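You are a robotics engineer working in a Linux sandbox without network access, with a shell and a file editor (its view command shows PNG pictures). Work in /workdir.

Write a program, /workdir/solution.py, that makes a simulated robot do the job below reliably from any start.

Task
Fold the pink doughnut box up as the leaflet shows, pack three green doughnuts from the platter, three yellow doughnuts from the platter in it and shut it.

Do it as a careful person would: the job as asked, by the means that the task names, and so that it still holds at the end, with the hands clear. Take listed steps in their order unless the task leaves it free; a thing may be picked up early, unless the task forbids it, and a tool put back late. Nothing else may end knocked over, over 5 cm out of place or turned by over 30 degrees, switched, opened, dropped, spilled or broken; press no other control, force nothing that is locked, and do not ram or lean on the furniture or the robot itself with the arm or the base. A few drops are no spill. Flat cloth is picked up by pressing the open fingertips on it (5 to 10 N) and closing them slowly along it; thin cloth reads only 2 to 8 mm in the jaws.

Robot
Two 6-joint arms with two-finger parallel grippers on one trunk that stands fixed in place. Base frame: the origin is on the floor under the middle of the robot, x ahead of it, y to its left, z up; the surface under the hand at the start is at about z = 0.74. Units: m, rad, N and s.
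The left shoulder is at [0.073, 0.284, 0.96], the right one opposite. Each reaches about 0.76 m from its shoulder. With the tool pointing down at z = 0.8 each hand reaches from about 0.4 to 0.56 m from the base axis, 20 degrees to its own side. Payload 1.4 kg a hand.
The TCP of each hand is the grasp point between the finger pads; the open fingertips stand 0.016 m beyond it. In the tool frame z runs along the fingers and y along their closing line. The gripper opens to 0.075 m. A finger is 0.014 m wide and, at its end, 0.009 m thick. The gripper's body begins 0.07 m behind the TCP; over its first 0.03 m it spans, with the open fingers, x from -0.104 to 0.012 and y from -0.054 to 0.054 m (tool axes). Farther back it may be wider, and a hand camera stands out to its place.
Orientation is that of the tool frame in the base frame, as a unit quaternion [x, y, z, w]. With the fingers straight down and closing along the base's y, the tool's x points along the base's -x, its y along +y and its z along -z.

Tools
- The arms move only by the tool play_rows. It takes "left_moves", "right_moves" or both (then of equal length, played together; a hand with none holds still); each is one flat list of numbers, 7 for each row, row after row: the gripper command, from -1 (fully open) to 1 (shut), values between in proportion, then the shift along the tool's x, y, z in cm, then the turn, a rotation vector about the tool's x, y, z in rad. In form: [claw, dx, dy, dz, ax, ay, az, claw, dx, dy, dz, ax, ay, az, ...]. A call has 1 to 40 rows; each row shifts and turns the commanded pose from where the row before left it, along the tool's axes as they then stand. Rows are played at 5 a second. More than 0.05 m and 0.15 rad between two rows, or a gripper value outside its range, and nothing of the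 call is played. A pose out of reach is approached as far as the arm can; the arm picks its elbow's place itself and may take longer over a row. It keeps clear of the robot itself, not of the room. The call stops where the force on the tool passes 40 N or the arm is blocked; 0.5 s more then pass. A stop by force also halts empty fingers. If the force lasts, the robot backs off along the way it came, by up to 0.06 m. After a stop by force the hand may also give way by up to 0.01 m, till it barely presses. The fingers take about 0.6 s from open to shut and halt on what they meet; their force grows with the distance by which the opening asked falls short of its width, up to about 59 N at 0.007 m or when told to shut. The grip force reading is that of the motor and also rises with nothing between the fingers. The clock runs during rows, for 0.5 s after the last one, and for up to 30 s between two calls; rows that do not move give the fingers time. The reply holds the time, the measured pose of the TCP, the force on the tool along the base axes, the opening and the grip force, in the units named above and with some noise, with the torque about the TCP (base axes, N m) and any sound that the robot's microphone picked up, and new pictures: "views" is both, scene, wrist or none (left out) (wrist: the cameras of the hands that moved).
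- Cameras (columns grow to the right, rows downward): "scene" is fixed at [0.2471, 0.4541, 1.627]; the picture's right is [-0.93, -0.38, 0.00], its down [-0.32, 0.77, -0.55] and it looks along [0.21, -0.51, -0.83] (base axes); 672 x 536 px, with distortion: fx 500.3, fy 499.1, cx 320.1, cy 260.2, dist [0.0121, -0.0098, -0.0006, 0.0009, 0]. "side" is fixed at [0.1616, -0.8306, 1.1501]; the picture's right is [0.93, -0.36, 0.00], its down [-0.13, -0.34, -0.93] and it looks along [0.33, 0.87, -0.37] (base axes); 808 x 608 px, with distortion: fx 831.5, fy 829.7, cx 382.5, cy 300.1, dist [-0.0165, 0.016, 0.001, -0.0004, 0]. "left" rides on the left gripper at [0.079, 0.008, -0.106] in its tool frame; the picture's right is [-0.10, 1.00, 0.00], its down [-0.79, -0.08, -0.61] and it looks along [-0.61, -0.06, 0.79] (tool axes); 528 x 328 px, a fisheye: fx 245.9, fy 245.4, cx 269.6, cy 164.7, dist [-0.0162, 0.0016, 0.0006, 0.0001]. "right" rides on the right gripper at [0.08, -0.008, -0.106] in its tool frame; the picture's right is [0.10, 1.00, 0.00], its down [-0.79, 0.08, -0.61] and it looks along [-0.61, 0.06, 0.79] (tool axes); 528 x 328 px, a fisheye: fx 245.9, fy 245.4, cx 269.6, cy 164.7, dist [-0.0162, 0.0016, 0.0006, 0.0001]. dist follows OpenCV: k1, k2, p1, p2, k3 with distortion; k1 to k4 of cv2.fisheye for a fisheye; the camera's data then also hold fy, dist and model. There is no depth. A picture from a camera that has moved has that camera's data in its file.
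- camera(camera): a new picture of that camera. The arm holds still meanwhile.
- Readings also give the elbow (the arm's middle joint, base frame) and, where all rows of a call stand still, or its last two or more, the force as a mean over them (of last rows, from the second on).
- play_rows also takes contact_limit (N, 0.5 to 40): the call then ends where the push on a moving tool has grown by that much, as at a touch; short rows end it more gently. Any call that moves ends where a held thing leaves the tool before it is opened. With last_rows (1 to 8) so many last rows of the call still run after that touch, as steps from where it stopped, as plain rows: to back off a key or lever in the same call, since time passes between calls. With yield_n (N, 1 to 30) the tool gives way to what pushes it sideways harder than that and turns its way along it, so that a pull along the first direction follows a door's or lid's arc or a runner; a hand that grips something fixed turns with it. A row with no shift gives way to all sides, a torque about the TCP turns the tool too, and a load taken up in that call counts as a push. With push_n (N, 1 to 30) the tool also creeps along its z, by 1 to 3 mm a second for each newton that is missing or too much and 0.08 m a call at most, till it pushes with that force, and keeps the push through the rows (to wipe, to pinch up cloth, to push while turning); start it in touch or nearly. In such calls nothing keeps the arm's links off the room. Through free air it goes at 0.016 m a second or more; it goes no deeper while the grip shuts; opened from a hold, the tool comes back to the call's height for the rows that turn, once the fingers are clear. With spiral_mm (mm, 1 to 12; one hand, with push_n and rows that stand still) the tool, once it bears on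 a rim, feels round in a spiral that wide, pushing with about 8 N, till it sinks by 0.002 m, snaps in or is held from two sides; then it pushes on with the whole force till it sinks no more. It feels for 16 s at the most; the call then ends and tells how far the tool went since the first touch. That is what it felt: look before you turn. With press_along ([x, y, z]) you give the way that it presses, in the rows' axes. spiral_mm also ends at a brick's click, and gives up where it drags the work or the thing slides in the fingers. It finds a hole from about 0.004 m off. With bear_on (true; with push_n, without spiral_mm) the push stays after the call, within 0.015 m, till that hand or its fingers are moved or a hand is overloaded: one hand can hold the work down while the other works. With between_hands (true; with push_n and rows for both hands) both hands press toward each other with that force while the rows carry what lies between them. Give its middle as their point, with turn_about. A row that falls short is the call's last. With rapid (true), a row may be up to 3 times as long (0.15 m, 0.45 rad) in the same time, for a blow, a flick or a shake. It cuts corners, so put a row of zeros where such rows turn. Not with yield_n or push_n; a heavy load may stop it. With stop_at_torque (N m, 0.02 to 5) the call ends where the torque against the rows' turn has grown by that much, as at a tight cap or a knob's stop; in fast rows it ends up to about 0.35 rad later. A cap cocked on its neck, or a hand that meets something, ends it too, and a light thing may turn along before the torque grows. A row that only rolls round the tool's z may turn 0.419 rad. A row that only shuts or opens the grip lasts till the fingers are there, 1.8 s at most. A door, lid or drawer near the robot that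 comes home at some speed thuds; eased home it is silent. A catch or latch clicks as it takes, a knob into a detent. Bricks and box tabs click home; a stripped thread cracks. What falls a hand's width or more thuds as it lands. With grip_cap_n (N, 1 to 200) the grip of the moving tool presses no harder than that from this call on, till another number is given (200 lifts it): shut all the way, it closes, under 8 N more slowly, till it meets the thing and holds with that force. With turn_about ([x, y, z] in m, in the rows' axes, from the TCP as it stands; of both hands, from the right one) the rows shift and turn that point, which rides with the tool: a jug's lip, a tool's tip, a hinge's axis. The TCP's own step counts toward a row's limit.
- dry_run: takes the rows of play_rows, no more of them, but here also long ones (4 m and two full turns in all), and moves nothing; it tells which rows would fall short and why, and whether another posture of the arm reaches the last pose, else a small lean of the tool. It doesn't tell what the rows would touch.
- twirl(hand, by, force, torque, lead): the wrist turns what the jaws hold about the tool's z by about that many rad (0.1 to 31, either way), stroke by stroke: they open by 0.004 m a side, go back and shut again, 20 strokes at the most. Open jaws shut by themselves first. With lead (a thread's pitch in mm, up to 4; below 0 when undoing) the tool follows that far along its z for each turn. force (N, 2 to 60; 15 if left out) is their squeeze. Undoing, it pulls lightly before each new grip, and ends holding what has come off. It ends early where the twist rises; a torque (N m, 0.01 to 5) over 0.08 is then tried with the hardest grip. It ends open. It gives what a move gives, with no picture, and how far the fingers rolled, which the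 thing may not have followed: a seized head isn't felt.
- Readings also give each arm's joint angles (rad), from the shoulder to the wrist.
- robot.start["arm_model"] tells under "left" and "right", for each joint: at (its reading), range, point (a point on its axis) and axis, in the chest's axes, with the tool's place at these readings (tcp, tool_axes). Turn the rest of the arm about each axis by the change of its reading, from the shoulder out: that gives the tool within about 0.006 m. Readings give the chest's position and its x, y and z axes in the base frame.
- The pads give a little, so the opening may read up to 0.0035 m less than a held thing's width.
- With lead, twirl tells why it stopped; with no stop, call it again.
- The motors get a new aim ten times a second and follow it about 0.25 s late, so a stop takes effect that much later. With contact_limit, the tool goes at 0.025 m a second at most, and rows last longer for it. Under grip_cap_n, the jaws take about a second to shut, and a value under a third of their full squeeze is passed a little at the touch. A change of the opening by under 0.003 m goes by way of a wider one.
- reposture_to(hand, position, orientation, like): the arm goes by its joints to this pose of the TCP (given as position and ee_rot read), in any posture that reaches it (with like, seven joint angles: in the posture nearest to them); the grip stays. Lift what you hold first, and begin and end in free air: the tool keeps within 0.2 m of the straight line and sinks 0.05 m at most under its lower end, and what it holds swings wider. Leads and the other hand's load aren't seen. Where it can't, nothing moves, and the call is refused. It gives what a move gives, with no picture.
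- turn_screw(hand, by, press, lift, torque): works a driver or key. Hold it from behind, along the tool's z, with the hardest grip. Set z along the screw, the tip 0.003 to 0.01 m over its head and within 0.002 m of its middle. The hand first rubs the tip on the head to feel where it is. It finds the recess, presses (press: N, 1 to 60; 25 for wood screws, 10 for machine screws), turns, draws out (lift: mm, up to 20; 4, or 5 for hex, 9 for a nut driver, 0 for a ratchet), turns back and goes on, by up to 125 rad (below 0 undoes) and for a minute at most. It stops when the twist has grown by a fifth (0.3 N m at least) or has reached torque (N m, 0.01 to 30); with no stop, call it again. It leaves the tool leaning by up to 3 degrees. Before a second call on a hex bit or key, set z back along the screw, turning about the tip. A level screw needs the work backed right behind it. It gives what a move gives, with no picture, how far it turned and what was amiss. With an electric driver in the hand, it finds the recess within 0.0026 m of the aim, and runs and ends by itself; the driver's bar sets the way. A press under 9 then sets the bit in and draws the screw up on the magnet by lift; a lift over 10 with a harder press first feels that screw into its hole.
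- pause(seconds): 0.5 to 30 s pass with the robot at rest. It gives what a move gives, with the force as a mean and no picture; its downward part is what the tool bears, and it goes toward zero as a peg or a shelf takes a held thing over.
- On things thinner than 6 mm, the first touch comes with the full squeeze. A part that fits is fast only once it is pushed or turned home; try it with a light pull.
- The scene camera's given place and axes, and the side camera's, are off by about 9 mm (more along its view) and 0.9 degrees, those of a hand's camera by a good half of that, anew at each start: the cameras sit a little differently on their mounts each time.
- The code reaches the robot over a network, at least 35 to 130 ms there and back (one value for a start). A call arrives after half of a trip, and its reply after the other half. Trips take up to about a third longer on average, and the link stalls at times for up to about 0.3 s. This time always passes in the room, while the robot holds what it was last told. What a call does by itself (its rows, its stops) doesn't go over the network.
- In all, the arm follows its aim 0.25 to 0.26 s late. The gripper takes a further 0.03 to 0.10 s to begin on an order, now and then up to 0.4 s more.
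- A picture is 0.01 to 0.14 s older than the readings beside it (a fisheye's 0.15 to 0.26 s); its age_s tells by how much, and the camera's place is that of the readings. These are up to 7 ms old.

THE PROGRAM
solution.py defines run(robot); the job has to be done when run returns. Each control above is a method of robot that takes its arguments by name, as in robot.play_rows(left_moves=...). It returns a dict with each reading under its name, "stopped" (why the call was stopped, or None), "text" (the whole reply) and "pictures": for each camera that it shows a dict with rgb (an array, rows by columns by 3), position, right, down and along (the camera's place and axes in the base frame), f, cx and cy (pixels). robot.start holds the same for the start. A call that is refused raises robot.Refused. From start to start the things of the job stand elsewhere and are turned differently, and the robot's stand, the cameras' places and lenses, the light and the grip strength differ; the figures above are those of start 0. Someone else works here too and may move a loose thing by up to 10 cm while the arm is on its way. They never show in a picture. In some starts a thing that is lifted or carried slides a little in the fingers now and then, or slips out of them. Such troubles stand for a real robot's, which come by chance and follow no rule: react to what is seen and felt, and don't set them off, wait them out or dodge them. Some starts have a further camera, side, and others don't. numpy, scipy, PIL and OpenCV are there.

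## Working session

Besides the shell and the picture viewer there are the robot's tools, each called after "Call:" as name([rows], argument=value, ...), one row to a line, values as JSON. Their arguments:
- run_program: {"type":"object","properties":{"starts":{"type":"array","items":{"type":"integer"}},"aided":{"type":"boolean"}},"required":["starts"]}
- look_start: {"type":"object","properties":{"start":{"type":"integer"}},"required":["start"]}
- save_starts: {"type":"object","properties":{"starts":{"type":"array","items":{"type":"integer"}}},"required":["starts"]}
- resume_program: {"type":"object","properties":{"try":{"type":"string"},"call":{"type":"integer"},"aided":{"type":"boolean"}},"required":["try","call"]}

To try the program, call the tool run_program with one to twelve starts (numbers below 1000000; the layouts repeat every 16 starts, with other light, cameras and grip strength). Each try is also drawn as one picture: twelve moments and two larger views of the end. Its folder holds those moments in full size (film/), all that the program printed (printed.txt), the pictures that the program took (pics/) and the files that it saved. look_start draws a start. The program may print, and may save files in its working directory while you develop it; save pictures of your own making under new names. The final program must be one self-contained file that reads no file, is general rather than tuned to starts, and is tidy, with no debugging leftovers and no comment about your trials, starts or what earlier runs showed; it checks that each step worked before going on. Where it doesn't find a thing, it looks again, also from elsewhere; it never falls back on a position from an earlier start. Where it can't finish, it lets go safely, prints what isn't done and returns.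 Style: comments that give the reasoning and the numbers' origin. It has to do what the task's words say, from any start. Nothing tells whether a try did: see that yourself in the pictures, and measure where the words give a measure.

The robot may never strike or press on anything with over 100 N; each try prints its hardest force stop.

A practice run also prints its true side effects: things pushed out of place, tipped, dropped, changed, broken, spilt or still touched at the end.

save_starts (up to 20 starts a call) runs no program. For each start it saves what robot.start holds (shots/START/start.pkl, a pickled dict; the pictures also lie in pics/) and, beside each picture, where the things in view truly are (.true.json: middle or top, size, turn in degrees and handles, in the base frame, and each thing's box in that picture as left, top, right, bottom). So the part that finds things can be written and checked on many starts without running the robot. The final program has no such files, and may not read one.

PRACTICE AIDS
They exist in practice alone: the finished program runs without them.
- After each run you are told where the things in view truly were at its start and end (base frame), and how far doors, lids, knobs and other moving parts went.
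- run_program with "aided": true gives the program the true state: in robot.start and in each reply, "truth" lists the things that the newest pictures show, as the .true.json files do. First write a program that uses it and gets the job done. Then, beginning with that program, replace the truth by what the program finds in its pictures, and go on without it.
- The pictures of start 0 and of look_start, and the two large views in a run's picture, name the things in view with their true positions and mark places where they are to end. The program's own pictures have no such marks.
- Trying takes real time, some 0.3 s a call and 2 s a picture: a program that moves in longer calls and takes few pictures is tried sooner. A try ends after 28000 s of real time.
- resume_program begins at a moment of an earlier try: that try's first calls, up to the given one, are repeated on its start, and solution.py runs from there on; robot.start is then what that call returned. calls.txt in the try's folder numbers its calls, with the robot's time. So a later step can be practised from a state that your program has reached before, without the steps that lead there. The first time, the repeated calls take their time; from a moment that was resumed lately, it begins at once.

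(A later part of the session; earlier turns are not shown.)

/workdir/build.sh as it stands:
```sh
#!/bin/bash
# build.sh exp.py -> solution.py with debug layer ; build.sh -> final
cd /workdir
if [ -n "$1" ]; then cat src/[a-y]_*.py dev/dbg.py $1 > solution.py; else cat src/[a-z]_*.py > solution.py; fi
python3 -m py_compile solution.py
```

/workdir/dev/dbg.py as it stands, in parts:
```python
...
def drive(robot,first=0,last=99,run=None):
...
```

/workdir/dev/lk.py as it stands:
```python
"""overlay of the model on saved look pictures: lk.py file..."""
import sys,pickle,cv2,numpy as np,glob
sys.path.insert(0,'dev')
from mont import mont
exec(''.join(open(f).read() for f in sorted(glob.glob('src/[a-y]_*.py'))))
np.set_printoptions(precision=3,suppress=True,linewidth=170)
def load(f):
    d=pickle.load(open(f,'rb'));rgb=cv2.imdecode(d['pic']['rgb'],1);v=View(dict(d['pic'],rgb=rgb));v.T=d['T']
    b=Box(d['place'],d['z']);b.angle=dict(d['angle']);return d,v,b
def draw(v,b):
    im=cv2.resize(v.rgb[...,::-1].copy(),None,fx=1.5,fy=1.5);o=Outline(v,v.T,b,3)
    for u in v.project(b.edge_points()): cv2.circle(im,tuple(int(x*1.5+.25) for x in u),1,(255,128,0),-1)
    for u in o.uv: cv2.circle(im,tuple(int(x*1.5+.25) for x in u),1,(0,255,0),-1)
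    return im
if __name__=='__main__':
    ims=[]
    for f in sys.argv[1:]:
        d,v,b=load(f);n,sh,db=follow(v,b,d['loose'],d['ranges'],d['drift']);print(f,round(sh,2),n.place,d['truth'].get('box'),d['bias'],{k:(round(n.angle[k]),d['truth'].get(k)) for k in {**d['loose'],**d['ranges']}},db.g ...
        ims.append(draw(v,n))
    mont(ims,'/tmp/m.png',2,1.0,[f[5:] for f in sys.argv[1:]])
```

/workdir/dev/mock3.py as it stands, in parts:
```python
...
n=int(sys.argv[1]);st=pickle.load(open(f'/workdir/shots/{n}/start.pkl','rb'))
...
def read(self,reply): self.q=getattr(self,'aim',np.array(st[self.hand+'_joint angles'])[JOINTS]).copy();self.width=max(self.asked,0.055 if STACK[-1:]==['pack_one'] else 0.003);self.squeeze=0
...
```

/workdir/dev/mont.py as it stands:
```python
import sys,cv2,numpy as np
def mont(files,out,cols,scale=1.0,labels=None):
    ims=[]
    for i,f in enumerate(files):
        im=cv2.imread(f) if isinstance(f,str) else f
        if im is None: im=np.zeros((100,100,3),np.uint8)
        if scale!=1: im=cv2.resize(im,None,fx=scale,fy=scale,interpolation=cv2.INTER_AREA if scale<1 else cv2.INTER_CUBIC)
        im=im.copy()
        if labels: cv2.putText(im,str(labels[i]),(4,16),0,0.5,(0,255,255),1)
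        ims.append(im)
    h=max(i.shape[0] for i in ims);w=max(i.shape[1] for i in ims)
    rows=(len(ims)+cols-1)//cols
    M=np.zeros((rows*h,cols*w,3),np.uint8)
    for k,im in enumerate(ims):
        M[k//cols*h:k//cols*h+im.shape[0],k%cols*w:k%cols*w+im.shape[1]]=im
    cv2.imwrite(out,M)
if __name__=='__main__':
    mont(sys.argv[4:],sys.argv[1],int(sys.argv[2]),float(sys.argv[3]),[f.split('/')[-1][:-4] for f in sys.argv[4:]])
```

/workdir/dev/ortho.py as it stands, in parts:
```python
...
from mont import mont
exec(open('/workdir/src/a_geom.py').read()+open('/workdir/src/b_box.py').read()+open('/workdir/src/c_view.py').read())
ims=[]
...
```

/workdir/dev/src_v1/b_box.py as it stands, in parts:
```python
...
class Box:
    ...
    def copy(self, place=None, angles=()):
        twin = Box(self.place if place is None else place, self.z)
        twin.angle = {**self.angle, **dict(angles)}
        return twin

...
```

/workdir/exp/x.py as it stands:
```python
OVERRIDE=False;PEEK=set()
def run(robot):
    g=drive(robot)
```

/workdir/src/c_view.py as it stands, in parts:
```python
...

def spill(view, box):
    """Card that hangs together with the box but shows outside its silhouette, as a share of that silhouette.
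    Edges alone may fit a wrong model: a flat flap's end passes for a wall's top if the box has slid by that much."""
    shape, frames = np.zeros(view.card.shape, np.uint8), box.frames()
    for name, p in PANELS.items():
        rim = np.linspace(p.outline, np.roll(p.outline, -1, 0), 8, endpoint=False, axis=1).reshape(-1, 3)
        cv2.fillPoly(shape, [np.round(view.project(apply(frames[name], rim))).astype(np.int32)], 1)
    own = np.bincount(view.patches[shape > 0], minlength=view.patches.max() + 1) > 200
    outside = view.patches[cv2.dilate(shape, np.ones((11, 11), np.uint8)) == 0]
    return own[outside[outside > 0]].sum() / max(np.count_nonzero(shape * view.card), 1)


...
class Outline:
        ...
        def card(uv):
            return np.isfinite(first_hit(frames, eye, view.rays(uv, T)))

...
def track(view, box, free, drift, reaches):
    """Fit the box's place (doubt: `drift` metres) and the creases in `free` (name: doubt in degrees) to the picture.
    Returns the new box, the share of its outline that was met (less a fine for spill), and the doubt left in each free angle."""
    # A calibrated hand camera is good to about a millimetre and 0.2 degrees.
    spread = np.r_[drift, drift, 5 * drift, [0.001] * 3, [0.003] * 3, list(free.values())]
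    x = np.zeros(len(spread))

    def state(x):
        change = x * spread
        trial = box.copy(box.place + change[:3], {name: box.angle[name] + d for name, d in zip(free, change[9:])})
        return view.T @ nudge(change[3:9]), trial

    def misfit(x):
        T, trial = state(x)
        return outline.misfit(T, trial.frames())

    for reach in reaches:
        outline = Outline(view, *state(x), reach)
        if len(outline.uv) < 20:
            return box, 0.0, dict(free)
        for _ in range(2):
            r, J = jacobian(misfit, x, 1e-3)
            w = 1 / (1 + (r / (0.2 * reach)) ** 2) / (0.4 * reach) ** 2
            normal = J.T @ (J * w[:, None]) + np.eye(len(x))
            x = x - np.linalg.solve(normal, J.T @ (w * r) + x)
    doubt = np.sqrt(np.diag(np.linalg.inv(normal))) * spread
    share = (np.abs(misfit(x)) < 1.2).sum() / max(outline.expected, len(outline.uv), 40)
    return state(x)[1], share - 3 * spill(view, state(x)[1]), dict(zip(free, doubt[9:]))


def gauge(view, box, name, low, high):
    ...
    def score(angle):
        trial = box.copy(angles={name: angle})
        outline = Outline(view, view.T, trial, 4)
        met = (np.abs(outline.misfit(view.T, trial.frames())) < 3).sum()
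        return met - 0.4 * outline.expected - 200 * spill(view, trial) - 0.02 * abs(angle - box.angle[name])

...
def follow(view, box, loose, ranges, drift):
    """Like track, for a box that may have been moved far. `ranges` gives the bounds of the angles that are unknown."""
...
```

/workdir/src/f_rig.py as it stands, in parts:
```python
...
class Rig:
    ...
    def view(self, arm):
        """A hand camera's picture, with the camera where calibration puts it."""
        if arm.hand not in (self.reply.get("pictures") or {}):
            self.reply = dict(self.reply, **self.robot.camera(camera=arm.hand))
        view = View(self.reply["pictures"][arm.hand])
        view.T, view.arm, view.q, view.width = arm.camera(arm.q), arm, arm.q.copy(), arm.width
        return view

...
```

```bash
cd /workdir; for s in 310 331; do echo == $s; grep -v "nuts" runs/099_start$s/log.txt | grep -v "^    look [0-9]* 0.[6-9][0-9] [a-z]*e[-0-9]*/[-0-9]*$" | cut -c1-140 | head -110; done
```

```text
== 310
  room 0.180/0.18 0.564/0.564 misfits [0.7 1.1 0.7 0.5 1.2 1.3 1.  0.4 0.3 0.9 0.3] z0.7410
DONE 0 prepare call 17 t74 cpu18
  TXT 23 stopped in row 18 (left hand): the force on the tool passed its l
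    23 pinch l[-114,1,10] e[0,0,0] F[0,0,0] w0.0 box[-14,-1,-15] ns=2
  17 pinch ns>2 at[376,337,119]
  26 slide  at[396,333,122]
    look 37 0.84 dns=3
  30 pinch ns>13 at[394,335,122] ns=15
  TXT 40 stopped in row 2 (left hand): the force on the tool passed its li
    40 fold l[-134,-1,5] e[0,0,0] F[0,0,0] w44.4 box[1,-1,1] ns=16
  37 fold ns>14 at[396,336,126]
    look 51 0.96 ns14/17 dns=3
  43 pinch ns>14 at[390,335,130]
  51 fold ns>52 at[398,337,142] ns=52
  57 fold ns>88 at[394,279,-11] ns=87 nfe=-12 nbe=-12
    look 70 0.94 fs13/17 dfs=3
  63 pinch fs>13 at[388,279,-21] fs=17
    look 77 0.94 fs17/20 dfs=3
  70 pinch fs>17 at[376,278,-45] fs=20
  77 slide  at[395,279,-35]
  77 carry  at[395,279,-35]
  80 fold fs>50 at[389,282,-43] fs=52
  86 fold fs>89 at[407,279,-7] fs=90 fbe=-22 ffe=-21
DONE 1 fold_sides call 92 t336 cpu61
  92 twist nfe>90 at[397,280,41] nfe=84
  97 carry  at[369,292,-11]
  101 twist ffe>80 at[386,305,-195] ffe=77 fs=86
DONE 2 fold_front_ears call 106 t414 cpu80
  106 carry  at[364,290,-10] fs=90
    look 114 0.79 fw28/22 ns71/87
  110 tilt  at[379,291,27] fw=22
DONE 3 lift_front call 114 t456 cpu87
  114 carry  at[367,192,-8] fs=82 fs=87
  TXT 129 stopped in row 4 (right hand): the held thing left the tool; the 
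  TXT 132 stopped in row 12 (right hand): the held thing left the tool; the
    132 roll l[4,88,68] e[0,0,0] F[0,0,0] w0.4 box[2,-9,-9] fw=90 iw=108 wt=69 nfe=90 ffe=90
  TXT 139 heard: click, click
  132 latch  at[365,195,-8]
    look 144 0.95 fw94/90
  118 roll  at[363,182,0] wt=80 iw=99 ns=89 fs=90
DONE 4 roll_front call 144 t540 cpu97
  144 carry  at[406,169,-5]
  148 twist nbe>84 at[404,172,2] nbe=85
  156 twist fbe>83 at[402,169,-8] fbe=84
DONE 5 fold_back_ears call 165 t639 cpu116
  TXT 169 stopped in row 6 (left hand): the force on the tool passed its li
    169 pinch l[-120,221,6] e[0,0,0] F[0,0,0] w66.7 box[-2,-3,1]
    look 172 0.88 dnw=4
  165 pinch nw>-1 at[405,173,-10]
  172 pinch nw>11 at[399,171,9] nw=9
  180 pinch nw>17 at[398,171,17] nw=16
  187 fold nw>40 at[406,175,-13] nw=40
  193 fold nw>86 at[400,168,-17] nw=85
  199 carry  at[378,250,-8]
  203 pinch fw>17 at[376,250,-8] fw=18
    214 no card sq28 l[110,218,24] e[5,-2,-7] F[0,0,1] w7.3 box[-25,2,-3] fw=42
    look 217 0.78 fw14/19 dfw=3
  210 fold fw>14 at[356,251,-15] fw=19
  217 carry  at[381,250,-1]
    look 228 0.98 dfw=3
  221 pinch fw>19 at[376,248,18] fw=21
  228 fold fw>52 at[379,247,33] fw=51
  234 fold fw>87 at[380,249,39] fw=87
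    look 247 0.66 lf16/20 dlf=3
  240 pinch lf>16 at[381,240,36] lf=20
  247 fold lf>52 at[384,235,31] lf=50
  253 fold lf>74 at[383,230,23] lf=74
DONE 6 crease_lid call 259 t989 cpu196
  259 carry  at[371,139,-3]
  266 lift_back  at[373,145,-10] bw=16
    look 276 0.59
  272 raise_back  at[373,149,5] bw=42
DONE 7 fold_back call 277 t1079 cpu211
  278 carry  at[338,119,-7] fbe=85 fbe=87
  282 pack_one  at[340,122,-5]
    look 299 0.55
  293 pack_one  at[342,127,12]
  303 pack_one  at[345,125,9]
    look 319 0.52
  313 pack_one  at[343,120,-26] bw=40
  323 pack_one  at[338,119,-41]
    look 339 0.56
  333 pack_one  at[337,117,-27]
DONE 8 pack call 343 t1276 cpu243
  343 shut  at[334,110,-59]
    look 362 0.82 lf71/88
    look 362 0.61 lid24/92 lf70/88 dlid=6
DONE 9 shut_lid call 362 t1336 cpu253
== 331
  room 0.148/0.148 0.512/0.512 misfits [0.3 0.9 0.8 0.6 0.8 0.5 0.8 0.8 0.7 0.8 0.3] z0.7409
DONE 0 prepare call 16 t68 cpu16
  16 slide  at[382,192,18]
  19 slide  at[389,192,22]
  22 slide  at[393,192,27]
  25 pinch ns>6 at[378,194,1] ns=7
  32 slide  at[396,190,11]
    look 42 0.86 ns13/16 dns=4
  35 pinch ns>13 at[391,191,12] ns=16
  42 fold ns>47 at[396,185,13] ns=48
  48 fold ns>90 at[345,281,-3] ns=88 nbe=-14 nfe=-14
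    look 61 0.97 dfs=4
  54 pinch fs>15 at[343,274,-3] fs=13
    65 no card sq44 l[113,-1,30] e[2,-1,-10] F[0,1,-3] w0.0 box[-4,-1,-22]
    look 68 0.91 dfs=4
  61 fold fs>10 at[339,276,-16]
    look 75 0.97 dfs=4
  68 pinch fs>15 at[322,275,-44] fs=16
  75 slide  at[341,284,-49]
  75 carry  at[341,284,-49]
  TXT 81 stopped in row 4 (left hand): the held thing left the tool; the c
    83 no card sq44 l[113,0,29] e[2,0,-9] F[0,1,-3] w0.1 box[-13,7,-40]
    look 86 0.97 fs12/16 dfs=4
  78 fold fs>12 at[328,286,-79]
  86 slide  at[344,282,-84]
  86 carry  at[344,282,-84]
    look 97 0.72 dfs=5
  90 pinch fs>21 at[328,289,-97] fs=20
  97 slide  at[345,279,-93]
  97 carry  at[345,279,-93]
  100 fold fs>49 at[337,281,-100] fs=48
  106 fold fs>90 at[392,278,2] fs=90 fbe=-22 ffe=-22
DONE 1 fold_sides call 112 t416 cpu75
  112 twist nfe>88 at[382,282,65] nfe=84 ns=84
  117 carry  at[365,288,9]
  121 twist ffe>82 at[367,295,-57] ffe=80 fs=84
DONE 2 fold_front_ears call 126 t493 cpu93
  126 tilt  at[369,299,-33] ns=88 fw=28 fs=82
DONE 3 lift_front call 130 t519 cpu98
  130 carry  at[367,192,-4] fs=89 ffe=82 fw=24
  TXT 144 stopped in row 8 (right hand): the held thing left the tool; the 
  TXT 147 stopped in row 4 (right hand): the held thing left the tool; the 
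  TXT 149 heard: click, click
  150 latch  at[366,197,0]
    look 155 0.96 ffe83/90 nfe83/90
  134 roll  at[366,186,-6] wt=80 iw=99 fw=90 nfe=90 ffe=90
DONE 4 roll_front call 155 t586 cpu108
  155 carry  at[392,169,0]
  159 twist nbe>83 at[386,169,-39] nbe=83
  167 twist fbe>84 at[384,167,-43] fbe=84
DONE 5 fold_back_ears call 176 t688 cpu127
  176 pinch nw>-0 at[376,171,-25]
  183 pinch nw>12 at[371,172,-10] nw=14
  190 pinch nw>17 at[372,171,1] nw=16
    look 203 0.86 off[-2,6,-10] nw56/51
  197 fold nw>56 at[371,176,-30] nw=51
  203 carry  at[395,167,4]
  207 fold nw>86 at[389,166,-8] nw=85
  213 carry  at[379,249,-8]
    look 224 0.81 fw11/15
  217 pinch fw>11 at[380,254,-15] fw=15
    look 225 0.69 off[11,8,8]
  TXT 229 stopped in row 1 (left hand): the arm was blocked (hand on someth
    229 pinch l[132,227,7] e[0,0,0] F[0,0,0] w42.9 box[-5,-6,-8]
    look 232 0.83 off[-12,-2,-12] fw11/16 dfw=5
  224 pinch fw>11 at[373,247,-14]
    look 240 0.80 fw18/21 dfw=2
  232 pinch fw>18 at[380,253,20] fw=21
    244 no card sq44 l[107,220,21] e[2,0,-9] F[0,-1,-1] w0.0 box[-3,-2,16] fw=17
    look 247 0.90 dfw=4
  240 fold fw>15 at[380,251,37]
    look 254 0.93 fw17/22 dfw=3
  247 pinch fw>17 at[375,250,73] fw=22
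  254 fold fw>50 at[372,249,82] fw=51
  260 fold fw>86 at[374,258,96] fw=86
    look 273 0.62 lf9/15 dlf=3
  266 pinch lf>9 at[373,255,87] lf=15
    look 280 0.72 dlf=4
  273 pinch lf>18 at[377,242,89] lf=19
  280 fold lf>53 at[381,240,94] lf=52
  286 fold lf>75 at[383,235,96] lf=75
DONE 6 crease_lid call 292 t1106 cpu220
  292 carry  at[372,140,-3]
  299 lift_back  at[373,147,-3] bw=17
    look 309 0.51
  305 raise_back  at[372,152,2] nbe=85 bw=42
DONE 7 fold_back call 310 t1193 cpu233
  311 carry  at[340,94,-4] fbe=86
  315 pack_one  at[340,99,-9]
    look 332 0.52
  326 pack_one  at[341,101,11]
  336 pack_one  at[340,102,6]
    look 352 0.59
  346 pack_one  at[342,97,-25] bw=40
  356 pack_one  at[335,91,-1]
  366 pack_one  at[335,93,-7]
DONE 8 pack call 376 t1394 cpu261
  376 shut  at[334,89,-6]
    look 395 0.82 lf75/88
    look 395 0.61 lid21/92 lf74/88 dlid=4
DONE 9 shut_lid call 395 t1453 cpu271
```

```bash
cd /workdir; grep -E "^  [0-9]+ seat " runs/0[0-9][0-9]_start*/log.txt | grep -v "097_\|098_" | cut -c1-150 | tail -20; awk '/DONE 3/{p=1} /DONE 4/{p=0} p' runs/091_start200/log.txt | cut -c1-150 | head -30
```

```text
runs/078_start101/log.txt:  88 seat  at[367,189,-4]
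runs/078_start105/log.txt:  98 seat  at[368,191,13] wt=79 iw=100
runs/078_start108/log.txt:  120 seat  Again at[370,212,10]
runs/078_start110/log.txt:  85 seat  at[374,202,17] wt=78 iw=101 bw=-0
runs/078_start98/log.txt:  106 seat  Again at[371,185,-12] iw=43 wt=54 fw=51 nfe=86 ffe=86 ns=88
runs/081_start105/log.txt:  98 seat  at[363,186,-17]
runs/081_start105/log.txt:  101 seat  at[367,186,-16]
runs/081_start105/log.txt:  104 seat  at[364,186,-8] iw=108
runs/081_start105/log.txt:  107 seat  at[364,185,-18]
runs/081_start105/log.txt:  110 seat  at[367,187,-17]
runs/081_start105/log.txt:  113 seat  at[365,186,-9]
runs/081_start98/log.txt:  117 seat  at[369,200,-2]
runs/082_start104/log.txt:  84 seat  at[306,216,-11]
runs/082_start104/log.txt:  94 seat  at[310,226,-9]
runs/082_start104/log.txt:  104 seat  at[309,230,-13]
runs/082_start104/log.txt:  114 seat  Again at[318,264,6] iw=64 wt=53 nfe=86 fw=52 ffe=87
runs/082_start109/log.txt:  103 seat  at[375,226,24]
runs/082_start111/log.txt:  108 seat  at[366,205,16]
runs/082_start96/log.txt:  137 seat  at[366,187,20]
runs/091_start200/log.txt:  103 seat  at[307,222,16]
DONE 3 lift_front call 67 t315 cpu72
    look 68 0.78 nfe90/81
    look 71 0.83 fw30/23 nfe88/80
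  67 carry  at[313,227,8] fs=89 fw=23
  TXT 81 stopped in row 4 (right hand): the held thing left the tool; the 
  TXT 88 stopped in row 7 (right hand): the held thing left the tool; the 
  TXT 92 stopped in row 2 (right hand): the force on the tool passed its l
    92 latch r[-3,-83,8] e[0,0,0] F[0,0,0] w13.7 box[0,-9,-14] ask8.0 sq0 89.8/69.7/108.5
  84 latch  at[311,225,11]
    look 102 0.89 fw95/90
  71 roll  at[311,212,17] wt=75 iw=104
    look 104 0.81 ffe83/90
  TXT 105 heard: click, click
  103 seat  at[307,222,16]
```

```bash
cd /workdir; for f in runs/099_start*/log.txt; do grep -B2 "DONE 9" $f | cut -c1-60 | tr '\n' '|'; echo; done; python3 dev/lk.py runs/099_start310/look362.pkl runs/099_start320/$(ls runs/099_start320 | grep look | tail -1) | cut -c1-200
```

```text
    look 362 0.82 lf71/88|    look 362 0.61 lid24/92 lf70/88 dlid=6|DONE 9 shut_lid call 362 t1336 cpu253|
    look 307 0.83 lf73/88|    look 307 0.63 lid23/92 lf72/88 dlid=4|DONE 9 shut_lid call 307 t1179 cpu224|
    look 317 0.84 lf71/88|    look 317 0.61 lid24/92 lf71/88 dlid=8|DONE 9 shut_lid call 317 t1244 cpu251|
    look 320 0.83 lf73/85|    look 320 0.81 off[0,8,-10] bw45/88 lid20/95 lf73/85 dlid|DONE 9 shut_lid call 320 t1265 cpu246|
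    look 318 0.84 lf71/88|    look 318 0.57 lid17/92 lf69/88 dlid=5|DONE 9 shut_lid call 318 t1232 cpu249|
    look 329 0.84 lf75/88|    look 329 0.63 lid20/92 lf75/88 dlid=6|DONE 9 shut_lid call 329 t1270 cpu250|
    look 328 0.83 lf71/88|    look 328 0.61 lid22/92 lf71/88 dlid=8|DONE 9 shut_lid call 328 t1253 cpu236|
    look 325 0.84 lf73/88|    look 325 0.56 lid20/92 lf73/88 dlid=8|DONE 9 shut_lid call 325 t1245 cpu240|
    look 325 0.79 lf73/88 nbe82/90|    look 325 0.65 bw45/90 lid55/92 lf73/88 nbe82/90 dlid=8|DONE 9 shut_lid call 325 t1281 cpu258|
    look 395 0.82 lf75/88|    look 395 0.61 lid21/92 lf74/88 dlid=4|DONE 9 shut_lid call 395 t1453 cpu271|
runs/099_start310/look362.pkl 0.61 [ 0.331  0.096 -0.058] [ 0.354  0.098 -0.07 ] [-0.021  0.003  0.018] {'back wall': (48, None), 'lid': (24, 92.0), 'lid flap': (70, 88.3), 'far wing': (85, None), 'fa
runs/099_start320/look320.pkl 0.81 [ 0.415  0.068 -0.041] [ 0.407  0.069 -0.017] [ 0.008 -0.009 -0.014] {'back wall': (45, 87.7), 'lid': (20, 94.8), 'lid flap': (73, 85.0), 'far wing': (84, None), 'fa
```

View /tmp/m.png

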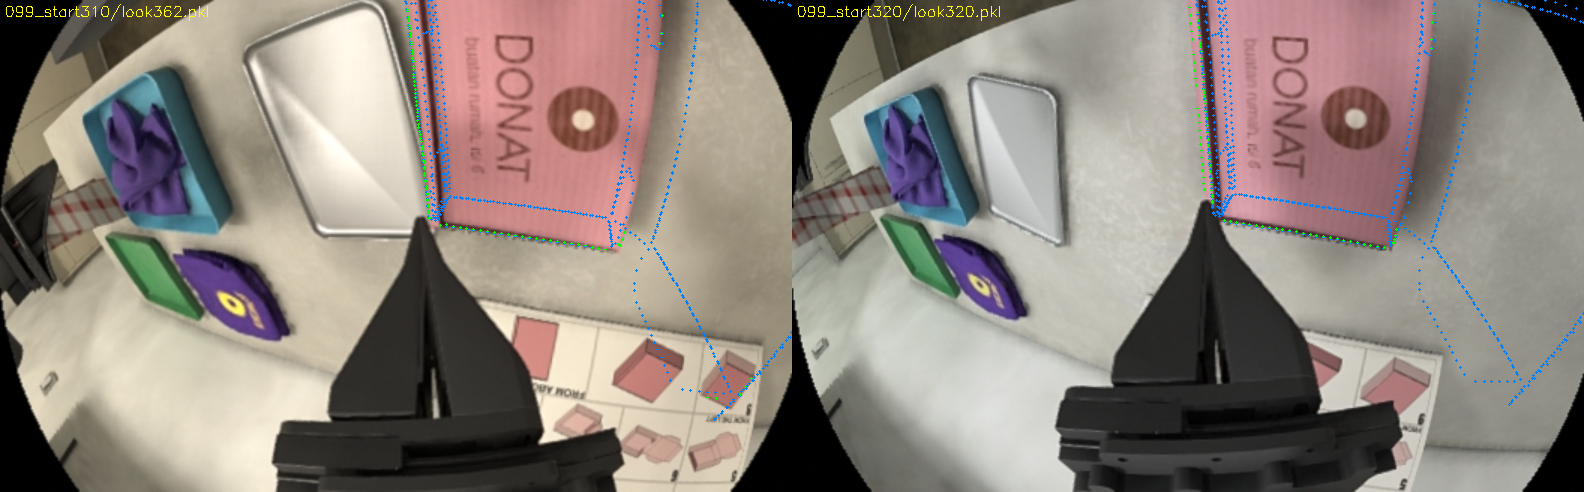

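```bash
cd /workdir; python3 - <<'E'
import sys
sys.path.insert(0,'dev'); from sub import *
p='src/c_view.py'
sub(p,'''def spill(view, box):
    """Card that hangs together with the box but shows outside its silhouette, as a share of that silhouette.
''','''def mismatch(view, box):
    """Card that hangs together with the box but shows outside its silhouette, and bare ground inside it, as a share of it.
''')
sub(p,'''    return own[outside[outside > 0]].sum() / max(np.count_nonzero(shape * view.card), 1)
''','''    area = max(np.count_nonzero(shape * view.card), 1)
    # Gleams on the fingers and the other arm may cover a tenth of the box.
    bare = np.count_nonzero(view.card[cv2.erode(shape, np.ones((11, 11), np.uint8)) > 0] < 0)
    return own[outside[outside > 0]].sum() / area + max(0, bare / area - 0.1)
''')
sub(p,"(less a fine for spill)","(less a fine for mismatch)")
sub(p,"3 * spill(view","3 * mismatch(view")
sub(p,"200 * spill(view","200 * mismatch(view")
E
cat > /tmp/c.py <<'E'
src=open('dev/lk.py').read().split("if __name__")[0];exec(src)
for r in sorted(glob.glob('runs/099_start*')):
    f=sorted(glob.glob(r+'/look*.pkl'))[-1]
    d,v,b=load(f);n,sh,db=follow(v,b,d['loose'],d['ranges'],d['drift'])
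    b2=b.copy(angles={'back wall':90,'lid':90});lo={k:x for k,x in d['loose'].items() if k not in('back wall','lid')};lo['back wall']=4
    n2,sh2,db2=follow(v,b2,lo,d['ranges'],d['drift'])
    print(f[5:],f"sprung {sh:.2f} {n.angle['back wall']:.0f} {n.angle['lid']:.0f} shut {sh2:.2f} {n2.angle['back wall']:.0f} {n2.angle['lid']:.0f} d{db2['lid']:.1f}",d['truth'].get('back wall'),d['truth'].get('lid'))
E
time python3 /tmp/c.py; cat dev/mock3.py | head -80
```

```text
099_start310/look362.pkl sprung 0.02 45 65 shut 0.82 86 92 d1.0 None 92.0
099_start313/look307.pkl sprung 0.09 46 62 shut 0.83 86 92 d1.0 None 92.4
099_start319/look317.pkl sprung -0.05 45 65 shut 0.84 86 91 d1.0 None 92.1
099_start320/look320.pkl sprung 0.00 45 65 shut 0.83 84 93 d1.0 87.7 94.8
099_start321/look318.pkl sprung 0.01 45 62 shut 0.84 84 94 d1.0 None 92.2
099_start322/look329.pkl sprung 0.01 45 62 shut 0.84 86 92 d1.0 None 92.1
099_start323/look328.pkl sprung 0.09 48 64 shut 0.83 86 92 d1.0 None 92.5
099_start325/look325.pkl sprung 0.11 45 63 shut 0.84 86 91 d1.0 None 92.2
099_start328/look325.pkl sprung 0.40 45 60 shut 0.79 86 91 d0.8 90.0 92.1
099_start331/look395.pkl sprung -0.19 40 63 shut 0.82 85 93 d1.0 None 92.1
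"""offline run against a stand-in robot: catches python errors, checks reach"""
import sys,os,runpy,pickle,json,numpy as np
S=runpy.run_path('/workdir/solution.py');G=S['run'].__globals__;globals().update({k:v for k,v in G.items() if not k.startswith('__')})
n=int(sys.argv[1]);st=pickle.load(open(f'/workdir/shots/{n}/start.pkl','rb'))
things=sum([json.load(open(f'/workdir/shots/{n}/pics/000_{c}.true.json'))['things'] for c in('right','left','scene')],[]);T=truth(dict(truth=things))
import re
if len(sys.argv)>2:
    rng=np.random.default_rng(int(sys.argv[2]));fr=rng.uniform(0.14,0.32);FRONT[n]=fr;BACK[n]=fr+rng.uniform(0.352,0.395)
    while True:
        bx,by=fr+rng.uniform(0.185,0.23),rng.uniform(0.0,0.37);px,py,pa=fr+rng.uniform(0.13,0.28),by-rng.uniform(0.29,0.43),rng.uniform(0,np.pi)
        if np.hypot(bx,by)<0.59 and np.hypot(px,py)<0.59 and px<0.53 and py+0.122*abs(np.sin(pa))+0.082*abs(np.cos(pa))<by-0.205 and px-0.122*abs(np.cos(pa))-0.082*abs(np.sin(pa))>fr+0.01: break
    T['box']=np.array([bx,by,np.clip(rng.normal()*0.25,-0.6,0.6)]);P=on_table(px,py,pa,0.755)
    T['nuts']=[('gy'[(i+j)%2],apply(P,(0.078*(i-1),0.078*(j-0.5),0)),0) for i in range(3) for j in range(2)]
    print(sys.argv[2],f'front {fr:.3f} box',T['box'],f'platter {px:.3f} {py:.3f} py {py+0.122*abs(np.sin(pa))+0.082*abs(np.cos(pa)):.3f}',end=' ')
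tag=sys.argv[2]+'_' if len(sys.argv)>2 else ''
class Mock:
    class Refused(Exception): pass
    def __init__(s): s.start=st;s.r=dict(st,text='')
    def play_rows(s,**k):
        for h in('left','right'):
            for r in np.reshape(k.get(h+'_moves',[]),(-1,7)):
                if np.linalg.norm(r[1:4])>5 or np.linalg.norm(r[4:])>0.15 or abs(r[0])>1: print('MOCK bad row',r)
        s.r['clock']+=0.5+0.2*len(k.get('left_moves') or k['right_moves'])/7
        if STACK[-1:]==['seat']: return dict(s.r,text='heard: click, click')
        return dict(s.r)
    def pause(s,**k): return dict(s.r)
def read(self,reply): self.q=getattr(self,'aim',np.array(st[self.hand+'_joint angles'])[JOINTS]).copy();self.width=max(self.asked,0.055 if STACK[-1:]==['pack_one'] else 0.003);self.squeeze=0
Arm.read=read
def look(g,arm,ranges=(),drift=0,instead=None):
    for k in ranges:
        if g.box.angle[k]<5: g.box.angle[k]=18
    return True
Rig.look=look
def calibrate(g): g.box=Box(T['box']);g.goto(g.left,Step(placed((0.27,0.3,0.94),hand_down(0)),OPEN));return [1]
Rig.calibrate=calibrate;Rig.view=lambda g,a:a
def room(s,*a): s.front,s.back,s.platter=FRONT[n],BACK[n],None
Room.__init__=room
def see(g,arm):
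    if not g.doughnuts: g.doughnuts=[Doughnut({'g':'green','y':'yellow'}[c],np.array(p)) for c,p in {(c,tuple(p)) for c,p,_ in T['nuts']}];g.all=list(g.doughnuts)
    for d in g.all:
        if d not in g.doughnuts: d.place=apply(arm.pose(),GRIP);d.place[2]=0.755;g.doughnuts.append(d);say('    put',d.colour,arm.hand,mm(apply(inv(g.box.T),d.place)),'axes',mm(arm.pose()[:3,2]),mm(arm.pose()[:3,0]))
Rig.see_doughnuts=see
_solve=Arm.solve;_along=Arm.rows_along
def along(a,steps,pace):
    r=_along(a,steps,pace);e=gap(a.pose(a.aim),steps[-1].T)
    if e>0.003: say(f'    MISS {STACK} {a.hand[0]}{e*1e3:.0f} z{steps[-1].T[2,3]-0.74:.2f}')
    return r
Arm.rows_along=along
os.makedirs(f'/tmp/mock{tag}_start{n}',exist_ok=True);os.chdir(f'/tmp/mock{tag}_start{n}');open('log.txt','w')
S['run'](Mock())
real	1m27.907s
user	1m27.937s
sys	0m0.160s
```

```bash
cd /workdir; python3 - <<'E'
import sys
sys.path.insert(0,'dev'); from sub import *
sub('dev/mock3.py',"        return dict(s.r)\n    def pause","""        if os.environ.get('STOP') and STACK[-1:]==['roll'] and 'left_moves' not in k:
            s.k=getattr(s,'k',0)+1;print('roll call',s.k,len(k['right_moves'])//7)
            if s.k==int(os.environ['STOP']): return dict(s.r,stopped='force',text='stopped in row 2 (left hand): the force on the tool passed its limit at 40 N')
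        return dict(s.r)
    def reposture_to(s,**k): return dict(s.r)
    def pause""")
E
./build.sh exp/x.py; STOP=7 timeout 300 python3 dev/mock3.py 9 2>&1 | tail -14;  awk '/DONE 3/{p=1} /DONE 4/{p=0} p' /tmp/mock_start9/log.txt
```

```text
roll call 1 15
roll call 2 22
roll call 3 8
roll call 4 5
roll call 5 4
roll call 6 3
roll call 7 8
roll call 8 9
roll call 9 4
roll call 10 14
ALL DONE
DONE 3 lift_front call 60 t207 cpu10
  60 carry  at[370,190,0]
      f 73 play 0 8 L [0 0 0] R [0 0 1] [268,48,954]
  TXT 73 stopped in row 2 (left hand): the force on the tool passed its li
  77 latch  at[370,190,0]
  64 roll  at[370,190,0]
  TXT 96 heard: click, click
  TXT 97 heard: click, click
  TXT 98 heard: click, click
  95 seat  at[370,190,0]
```

```bash
cd /workdir; cat > exp/x.py <<'E'
OVERRIDE=False;PEEK=set();FORCES={'pinch'}
def run(robot):
    g=drive(robot)
E
./build.sh exp/x.py; cp -r src dev/src_v2
```

```text
(no output)
```

Call:
run_program(starts=[324,327,330,332,333,334,336,344,335,337,341,329], aided=true)

```text
start 324: the program ran to its end; ended at 1275 s after 340 calls; force stops 1, the hardest at 40 N; side effects: none; picture: runs/100_start324/film.png
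truly, at the start (base frame, m): pink doughnut box middle [0.452, 0.09, 0.741], turned 17.0 degrees; green doughnut middle [0.57, -0.253, 0.755], turned -11.0 degrees; pink doughnut box inside top [0.451, 0.092, 0.743], turned 17.0 degrees; green doughnut middle [0.429, -0.187, 0.755], turned 65.0 degrees; green doughnut middle [0.466, -0.291, 0.755], turned -82.0 degrees; yellow doughnut middle [0.499, -0.22, 0.755], turned -153.0 degrees; yellow doughnut middle [0.396, -0.258, 0.755], turned 136.0 degrees; yellow doughnut middle [0.537, -0.324, 0.755], turned 60.0 degrees; pink doughnut box left side middle [0.324, 0.052, 0.741], turned to 0.0 degrees (shut 90.0, open 0.0); pink doughnut box left front ear middle [0.355, -0.051, 0.741], turned to -0.0 degrees (shut 90.0, open 0.0); pink doughnut box left back ear middle [0.294, 0.153, 0.741], turned to 0.0 degrees (shut 90.0, open 0.0); purple t-shirt middle [0.425, -0.573, 0.77]; pink doughnut box front wall middle [0.482, -0.012, 0.741], turned to -0.0 degrees (shut 90.0, open 0.0); washing basket middle [0.42, -0.565, 0.762], turned -90.0 degrees; pink doughnut box wall top middle [0.49, -0.038, 0.741], turned to -0.0 degrees (shut 90.0, open 0.0); pink doughnut box back wall middle [0.421, 0.192, 0.741], turned to -0.0 degrees (shut 90.0, open 0.0)
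truly, at the end (base frame, m): pink doughnut box middle [0.357, 0.054, 0.741], turned -1.0 degrees; green doughnut middle [0.426, 0.094, 0.754], turned 95.0 degrees; pink doughnut box inside top [0.357, 0.055, 0.743], turned -1.0 degrees; green doughnut middle [0.289, 0.093, 0.754], turned 141.0 degrees; green doughnut middle [0.42, 0.027, 0.754], turned 93.0 degrees; yellow doughnut middle [0.291, 0.021, 0.754], turned -2.0 degrees; yellow doughnut middle [0.355, 0.085, 0.754], turned -78.0 degrees; yellow doughnut middle [0.358, 0.024, 0.754], turned 31.0 degrees; platter middle [0.489, -0.265, 0.746], turned -113.0 degrees; purple t-shirt middle [0.425, -0.573, 0.77]; washing basket middle [0.42, -0.565, 0.762], turned -90.0 degrees; pink doughnut box wall top middle [0.356, -0.025, 0.791], turned to 79.8 degrees (shut 90.0, open 0.0); pink doughnut box left front ear middle [0.276, -0.023, 0.766], turned to 89.6 degrees (shut 90.0, open 0.0); pink doughnut box front wall middle [0.356, -0.028, 0.766], turned to 89.5 degrees (shut 90.0, open 0.0); pink doughnut box inner wall middle [0.356, -0.021, 0.768], turned to 99.3 degrees (shut 90.0, open 0.0); pink doughnut box lid flap middle [0.356, -0.018, 0.764], turned to 88.2 degrees (shut 90.0, open 0.0)
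truly, parts that move: pink doughnut box left side turns from 90 (shut) to 0 (open) degrees: 0 at the start, 0 to 148.9 on the way, 88.8 at the end; pink doughnut box left front ear turns from 90 (shut) to 0 (open) degrees: -0 at the start, -31.4 to 144.9 on the way, 89.6 at the end; pink doughnut box left back ear turns from 90 (shut) to 0 (open) degrees: 0 at the start, -31.9 to 144.2 on the way, 84.6 at the end; pink doughnut box front wall turns from 90 (shut) to 0 (open) degrees: -0 at the start, -0 to 90.9 on the way, 89.5 at the end; pink doughnut box wall top turns from 90 (shut) to 0 (open) degrees: -0 at the start, -0 to 97.8 on the way, 79.8 at the end; pink doughnut box back wall turns from 90 (shut) to 0 (open) degrees: -0 at the start, -2.6 to 90.5 on the way, 90.3 at the end; pink doughnut box left lid wing turns from 90 (shut) to 0 (open) degrees: 0 at the start, 0 to 143.6 on the way, 87.9 at the end; pink doughnut box lid turns from 90 (shut) to 0 (open) degrees: 0 at the start, -0.6 to 92.1 on the way, 92.1 at the end
ALL DONE

start 327: the program ran to its end; ended at 1174 s after 300 calls; force stops 1, the hardest at 40 N; side effects: none; picture: runs/100_start327/film.png
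truly, at the start (base frame, m): pink doughnut box middle [0.395, 0.204, 0.741], turned 2.0 degrees; green doughnut middle [0.479, -0.09, 0.755], turned 1.0 degrees; pink doughnut box inside top [0.395, 0.206, 0.743], turned 2.0 degrees; green doughnut middle [0.385, -0.148, 0.755], turned -70.0 degrees; green doughnut middle [0.327, -0.054, 0.755], turned 77.0 degrees; yellow doughnut middle [0.309, -0.13, 0.755], turned 148.0 degrees; yellow doughnut middle [0.461, -0.166, 0.755], turned 72.0 degrees; yellow doughnut middle [0.403, -0.072, 0.755], turned -141.0 degrees; pink doughnut box front wall middle [0.398, 0.098, 0.741], turned to -0.0 degrees (shut 90.0, open 0.0); platter middle [0.394, -0.11, 0.746], turned -103.0 degrees; pink doughnut box left side middle [0.262, 0.2, 0.741], turned to 0.0 degrees (shut 90.0, open 0.0); pink doughnut box wall top middle [0.399, 0.07, 0.741], turned to -0.0 degrees (shut 90.0, open 0.0); pink doughnut box left front ear middle [0.265, 0.093, 0.741], turned to -0.0 degrees (shut 90.0, open 0.0); pink doughnut box inner wall middle [0.4, 0.042, 0.741], turned to -0.0 degrees (shut 90.0, open 0.0); pink doughnut box back wall middle [0.393, 0.31, 0.741], turned to -0.0 degrees (shut 90.0, open 0.0); pink doughnut box left back ear middle [0.259, 0.306, 0.741], turned to 0.0 degrees (shut 90.0, open 0.0)
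truly, at the end (base frame, m): pink doughnut box middle [0.342, 0.093, 0.741], turned -3.0 degrees; green doughnut middle [0.403, 0.122, 0.754], turned -84.0 degrees; pink doughnut box inside top [0.342, 0.095, 0.743], turned -3.0 degrees; green doughnut middle [0.277, 0.131, 0.754], turned -134.0 degrees; green doughnut middle [0.395, 0.06, 0.754], turned -106.0 degrees; yellow doughnut middle [0.347, 0.129, 0.754], turned -18.0 degrees; yellow doughnut middle [0.339, 0.053, 0.754], turned 100.0 degrees; yellow doughnut middle [0.274, 0.069, 0.754], turned 168.0 degrees; purple t-shirt middle [0.375, -0.473, 0.77]; washing basket middle [0.37, -0.465, 0.762], turned -90.0 degrees; pink doughnut box left back ear middle [0.265, 0.176, 0.766], turned to 89.9 degrees (shut 90.0, open 0.0); platter middle [0.394, -0.11, 0.746], turned -103.0 degrees; pink doughnut box back wall middle [0.346, 0.175, 0.766], turned to 90.4 degrees (shut 90.0, open 0.0); pink doughnut box right back ear middle [0.428, 0.167, 0.766], turned to 89.9 degrees (shut 90.0, open 0.0); pink doughnut box lid middle [0.342, 0.098, 0.787], turned to 92.0 degrees (shut 90.0, open 0.0); pink doughnut box wall top middle [0.338, 0.015, 0.791], turned to 80.3 degrees (shut 90.0, open 0.0)
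truly, parts that move: pink doughnut box front wall turns from 90 (shut) to 0 (open) degrees: -0 at the start, -0 to 91.5 on the way, 89.5 at the end; pink doughnut box left side turns from 90 (shut) to 0 (open) degrees: 0 at the start, 0 to 148.7 on the way, 89.5 at the end; pink doughnut box wall top turns from 90 (shut) to 0 (open) degrees: -0 at the start, -0 to 97.2 on the way, 80.3 at the end; pink doughnut box left front ear turns from 90 (shut) to 0 (open) degrees: -0 at the start, -30.2 to 141.2 on the way, 89.6 at the end; pink doughnut box inner wall turns from 90 (shut) to 0 (open) degrees: -0 at the start, -0 to 108.8 on the way, 98.8 at the end; pink doughnut box back wall turns from 90 (shut) to 0 (open) degrees: -0 at the start, -1.5 to 90.5 on the way, 90.4 at the end; pink doughnut box left back ear turns from 90 (shut) to 0 (open) degrees: 0 at the start, -30.7 to 145.6 on the way, 89.9 at the end; pink doughnut box left lid wing turns from 90 (shut) to 0 (open) degrees: 0 at the start, 0 to 143.4 on the way, 87.8 at the end
ALL DONE

start 330: the program ran to its end; ended at 1275 s after 342 calls; force stops 1, the hardest at 40 N; side effects: none; picture: runs/100_start330/film.png
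truly, at the start (base frame, m): pink doughnut box middle [0.44, 0.125, 0.741], turned 3.0 degrees; green doughnut middle [0.447, -0.273, 0.755], turned -73.0 degrees; pink doughnut box inside top [0.44, 0.127, 0.743], turned 3.0 degrees; green doughnut middle [0.393, -0.176, 0.755], turned 74.0 degrees; green doughnut middle [0.543, -0.218, 0.755], turned -2.0 degrees; yellow doughnut middle [0.372, -0.252, 0.755], turned 145.0 degrees; yellow doughnut middle [0.468, -0.197, 0.755], turned -144.0 degrees; yellow doughnut middle [0.522, -0.294, 0.755], turned 69.0 degrees; pink doughnut box left front ear middle [0.313, 0.01, 0.741], turned to -0.0 degrees (shut 90.0, open 0.0); pink doughnut box left side middle [0.307, 0.118, 0.741], turned to 0.0 degrees (shut 90.0, open 0.0); pink doughnut box front wall middle [0.447, 0.019, 0.741], turned to -0.0 degrees (shut 90.0, open 0.0); pink doughnut box wall top middle [0.448, -0.009, 0.741], turned to -0.0 degrees (shut 90.0, open 0.0); pink doughnut box left back ear middle [0.301, 0.223, 0.741], turned to 0.0 degrees (shut 90.0, open 0.0); pink doughnut box inner wall middle [0.45, -0.036, 0.741], turned to -0.0 degrees (shut 90.0, open 0.0); purple t-shirt middle [0.425, -0.573, 0.77]; washing basket middle [0.42, -0.565, 0.762], turned -90.0 degrees
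truly, at the end (base frame, m): pink doughnut box middle [0.359, 0.064, 0.741], turned -2.0 degrees; green doughnut middle [0.422, 0.095, 0.754], turned 87.0 degrees; pink doughnut box inside top [0.359, 0.066, 0.743], turned -2.0 degrees; green doughnut middle [0.288, 0.103, 0.754], turned 134.0 degrees; green doughnut middle [0.419, 0.035, 0.754], turned 88.0 degrees; yellow doughnut middle [0.29, 0.034, 0.754], turned -4.0 degrees; yellow doughnut middle [0.357, 0.099, 0.754], turned -69.0 degrees; yellow doughnut middle [0.357, 0.038, 0.754], turned 86.0 degrees; platter middle [0.461, -0.236, 0.746], turned -105.0 degrees; purple t-shirt middle [0.425, -0.573, 0.77]; washing basket middle [0.42, -0.565, 0.762], turned -90.0 degrees; pink doughnut box wall top middle [0.357, -0.014, 0.791], turned to 79.6 degrees (shut 90.0, open 0.0); pink doughnut box front wall middle [0.356, -0.017, 0.766], turned to 89.5 degrees (shut 90.0, open 0.0); pink doughnut box left back ear middle [0.28, 0.145, 0.766], turned to 89.6 degrees (shut 90.0, open 0.0); pink doughnut box inner wall middle [0.357, -0.01, 0.768], turned to 99.4 degrees (shut 90.0, open 0.0); pink doughnut box lid flap middle [0.357, -0.007, 0.764], turned to 88.0 degrees (shut 90.0, open 0.0)
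truly, parts that move: pink doughnut box left front ear turns from 90 (shut) to 0 (open) degrees: -0 at the start, -30.7 to 141.8 on the way, 89.6 at the end; pink doughnut box left side turns from 90 (shut) to 0 (open) degrees: 0 at the start, 0 to 148.8 on the way, 89.1 at the end; pink doughnut box front wall turns from 90 (shut) to 0 (open) degrees: -0 at the start, -0 to 90.8 on the way, 89.5 at the end; pink doughnut box wall top turns from 90 (shut) to 0 (open) degrees: -0 at the start, -0 to 97.9 on the way, 79.6 at the end; pink doughnut box left back ear turns from 90 (shut) to 0 (open) degrees: 0 at the start, -31.2 to 145.1 on the way, 89.6 at the end; pink doughnut box inner wall turns from 90 (shut) to 0 (open) degrees: -0 at the start, -0 to 109.6 on the way, 99.4 at the end; pink doughnut box left lid wing turns from 90 (shut) to 0 (open) degrees: 0 at the start, 0 to 143.8 on the way, 87.9 at the end; pink doughnut box lid turns from 90 (shut) to 0 (open) degrees: 0 at the start, -0.7 to 92.3 on the way, 92.3 at the end
ALL DONE

start 332: the program ran to its end; ended at 1401 s after 356 calls; force stops 0; side effects: none; picture: runs/100_start332/film.png
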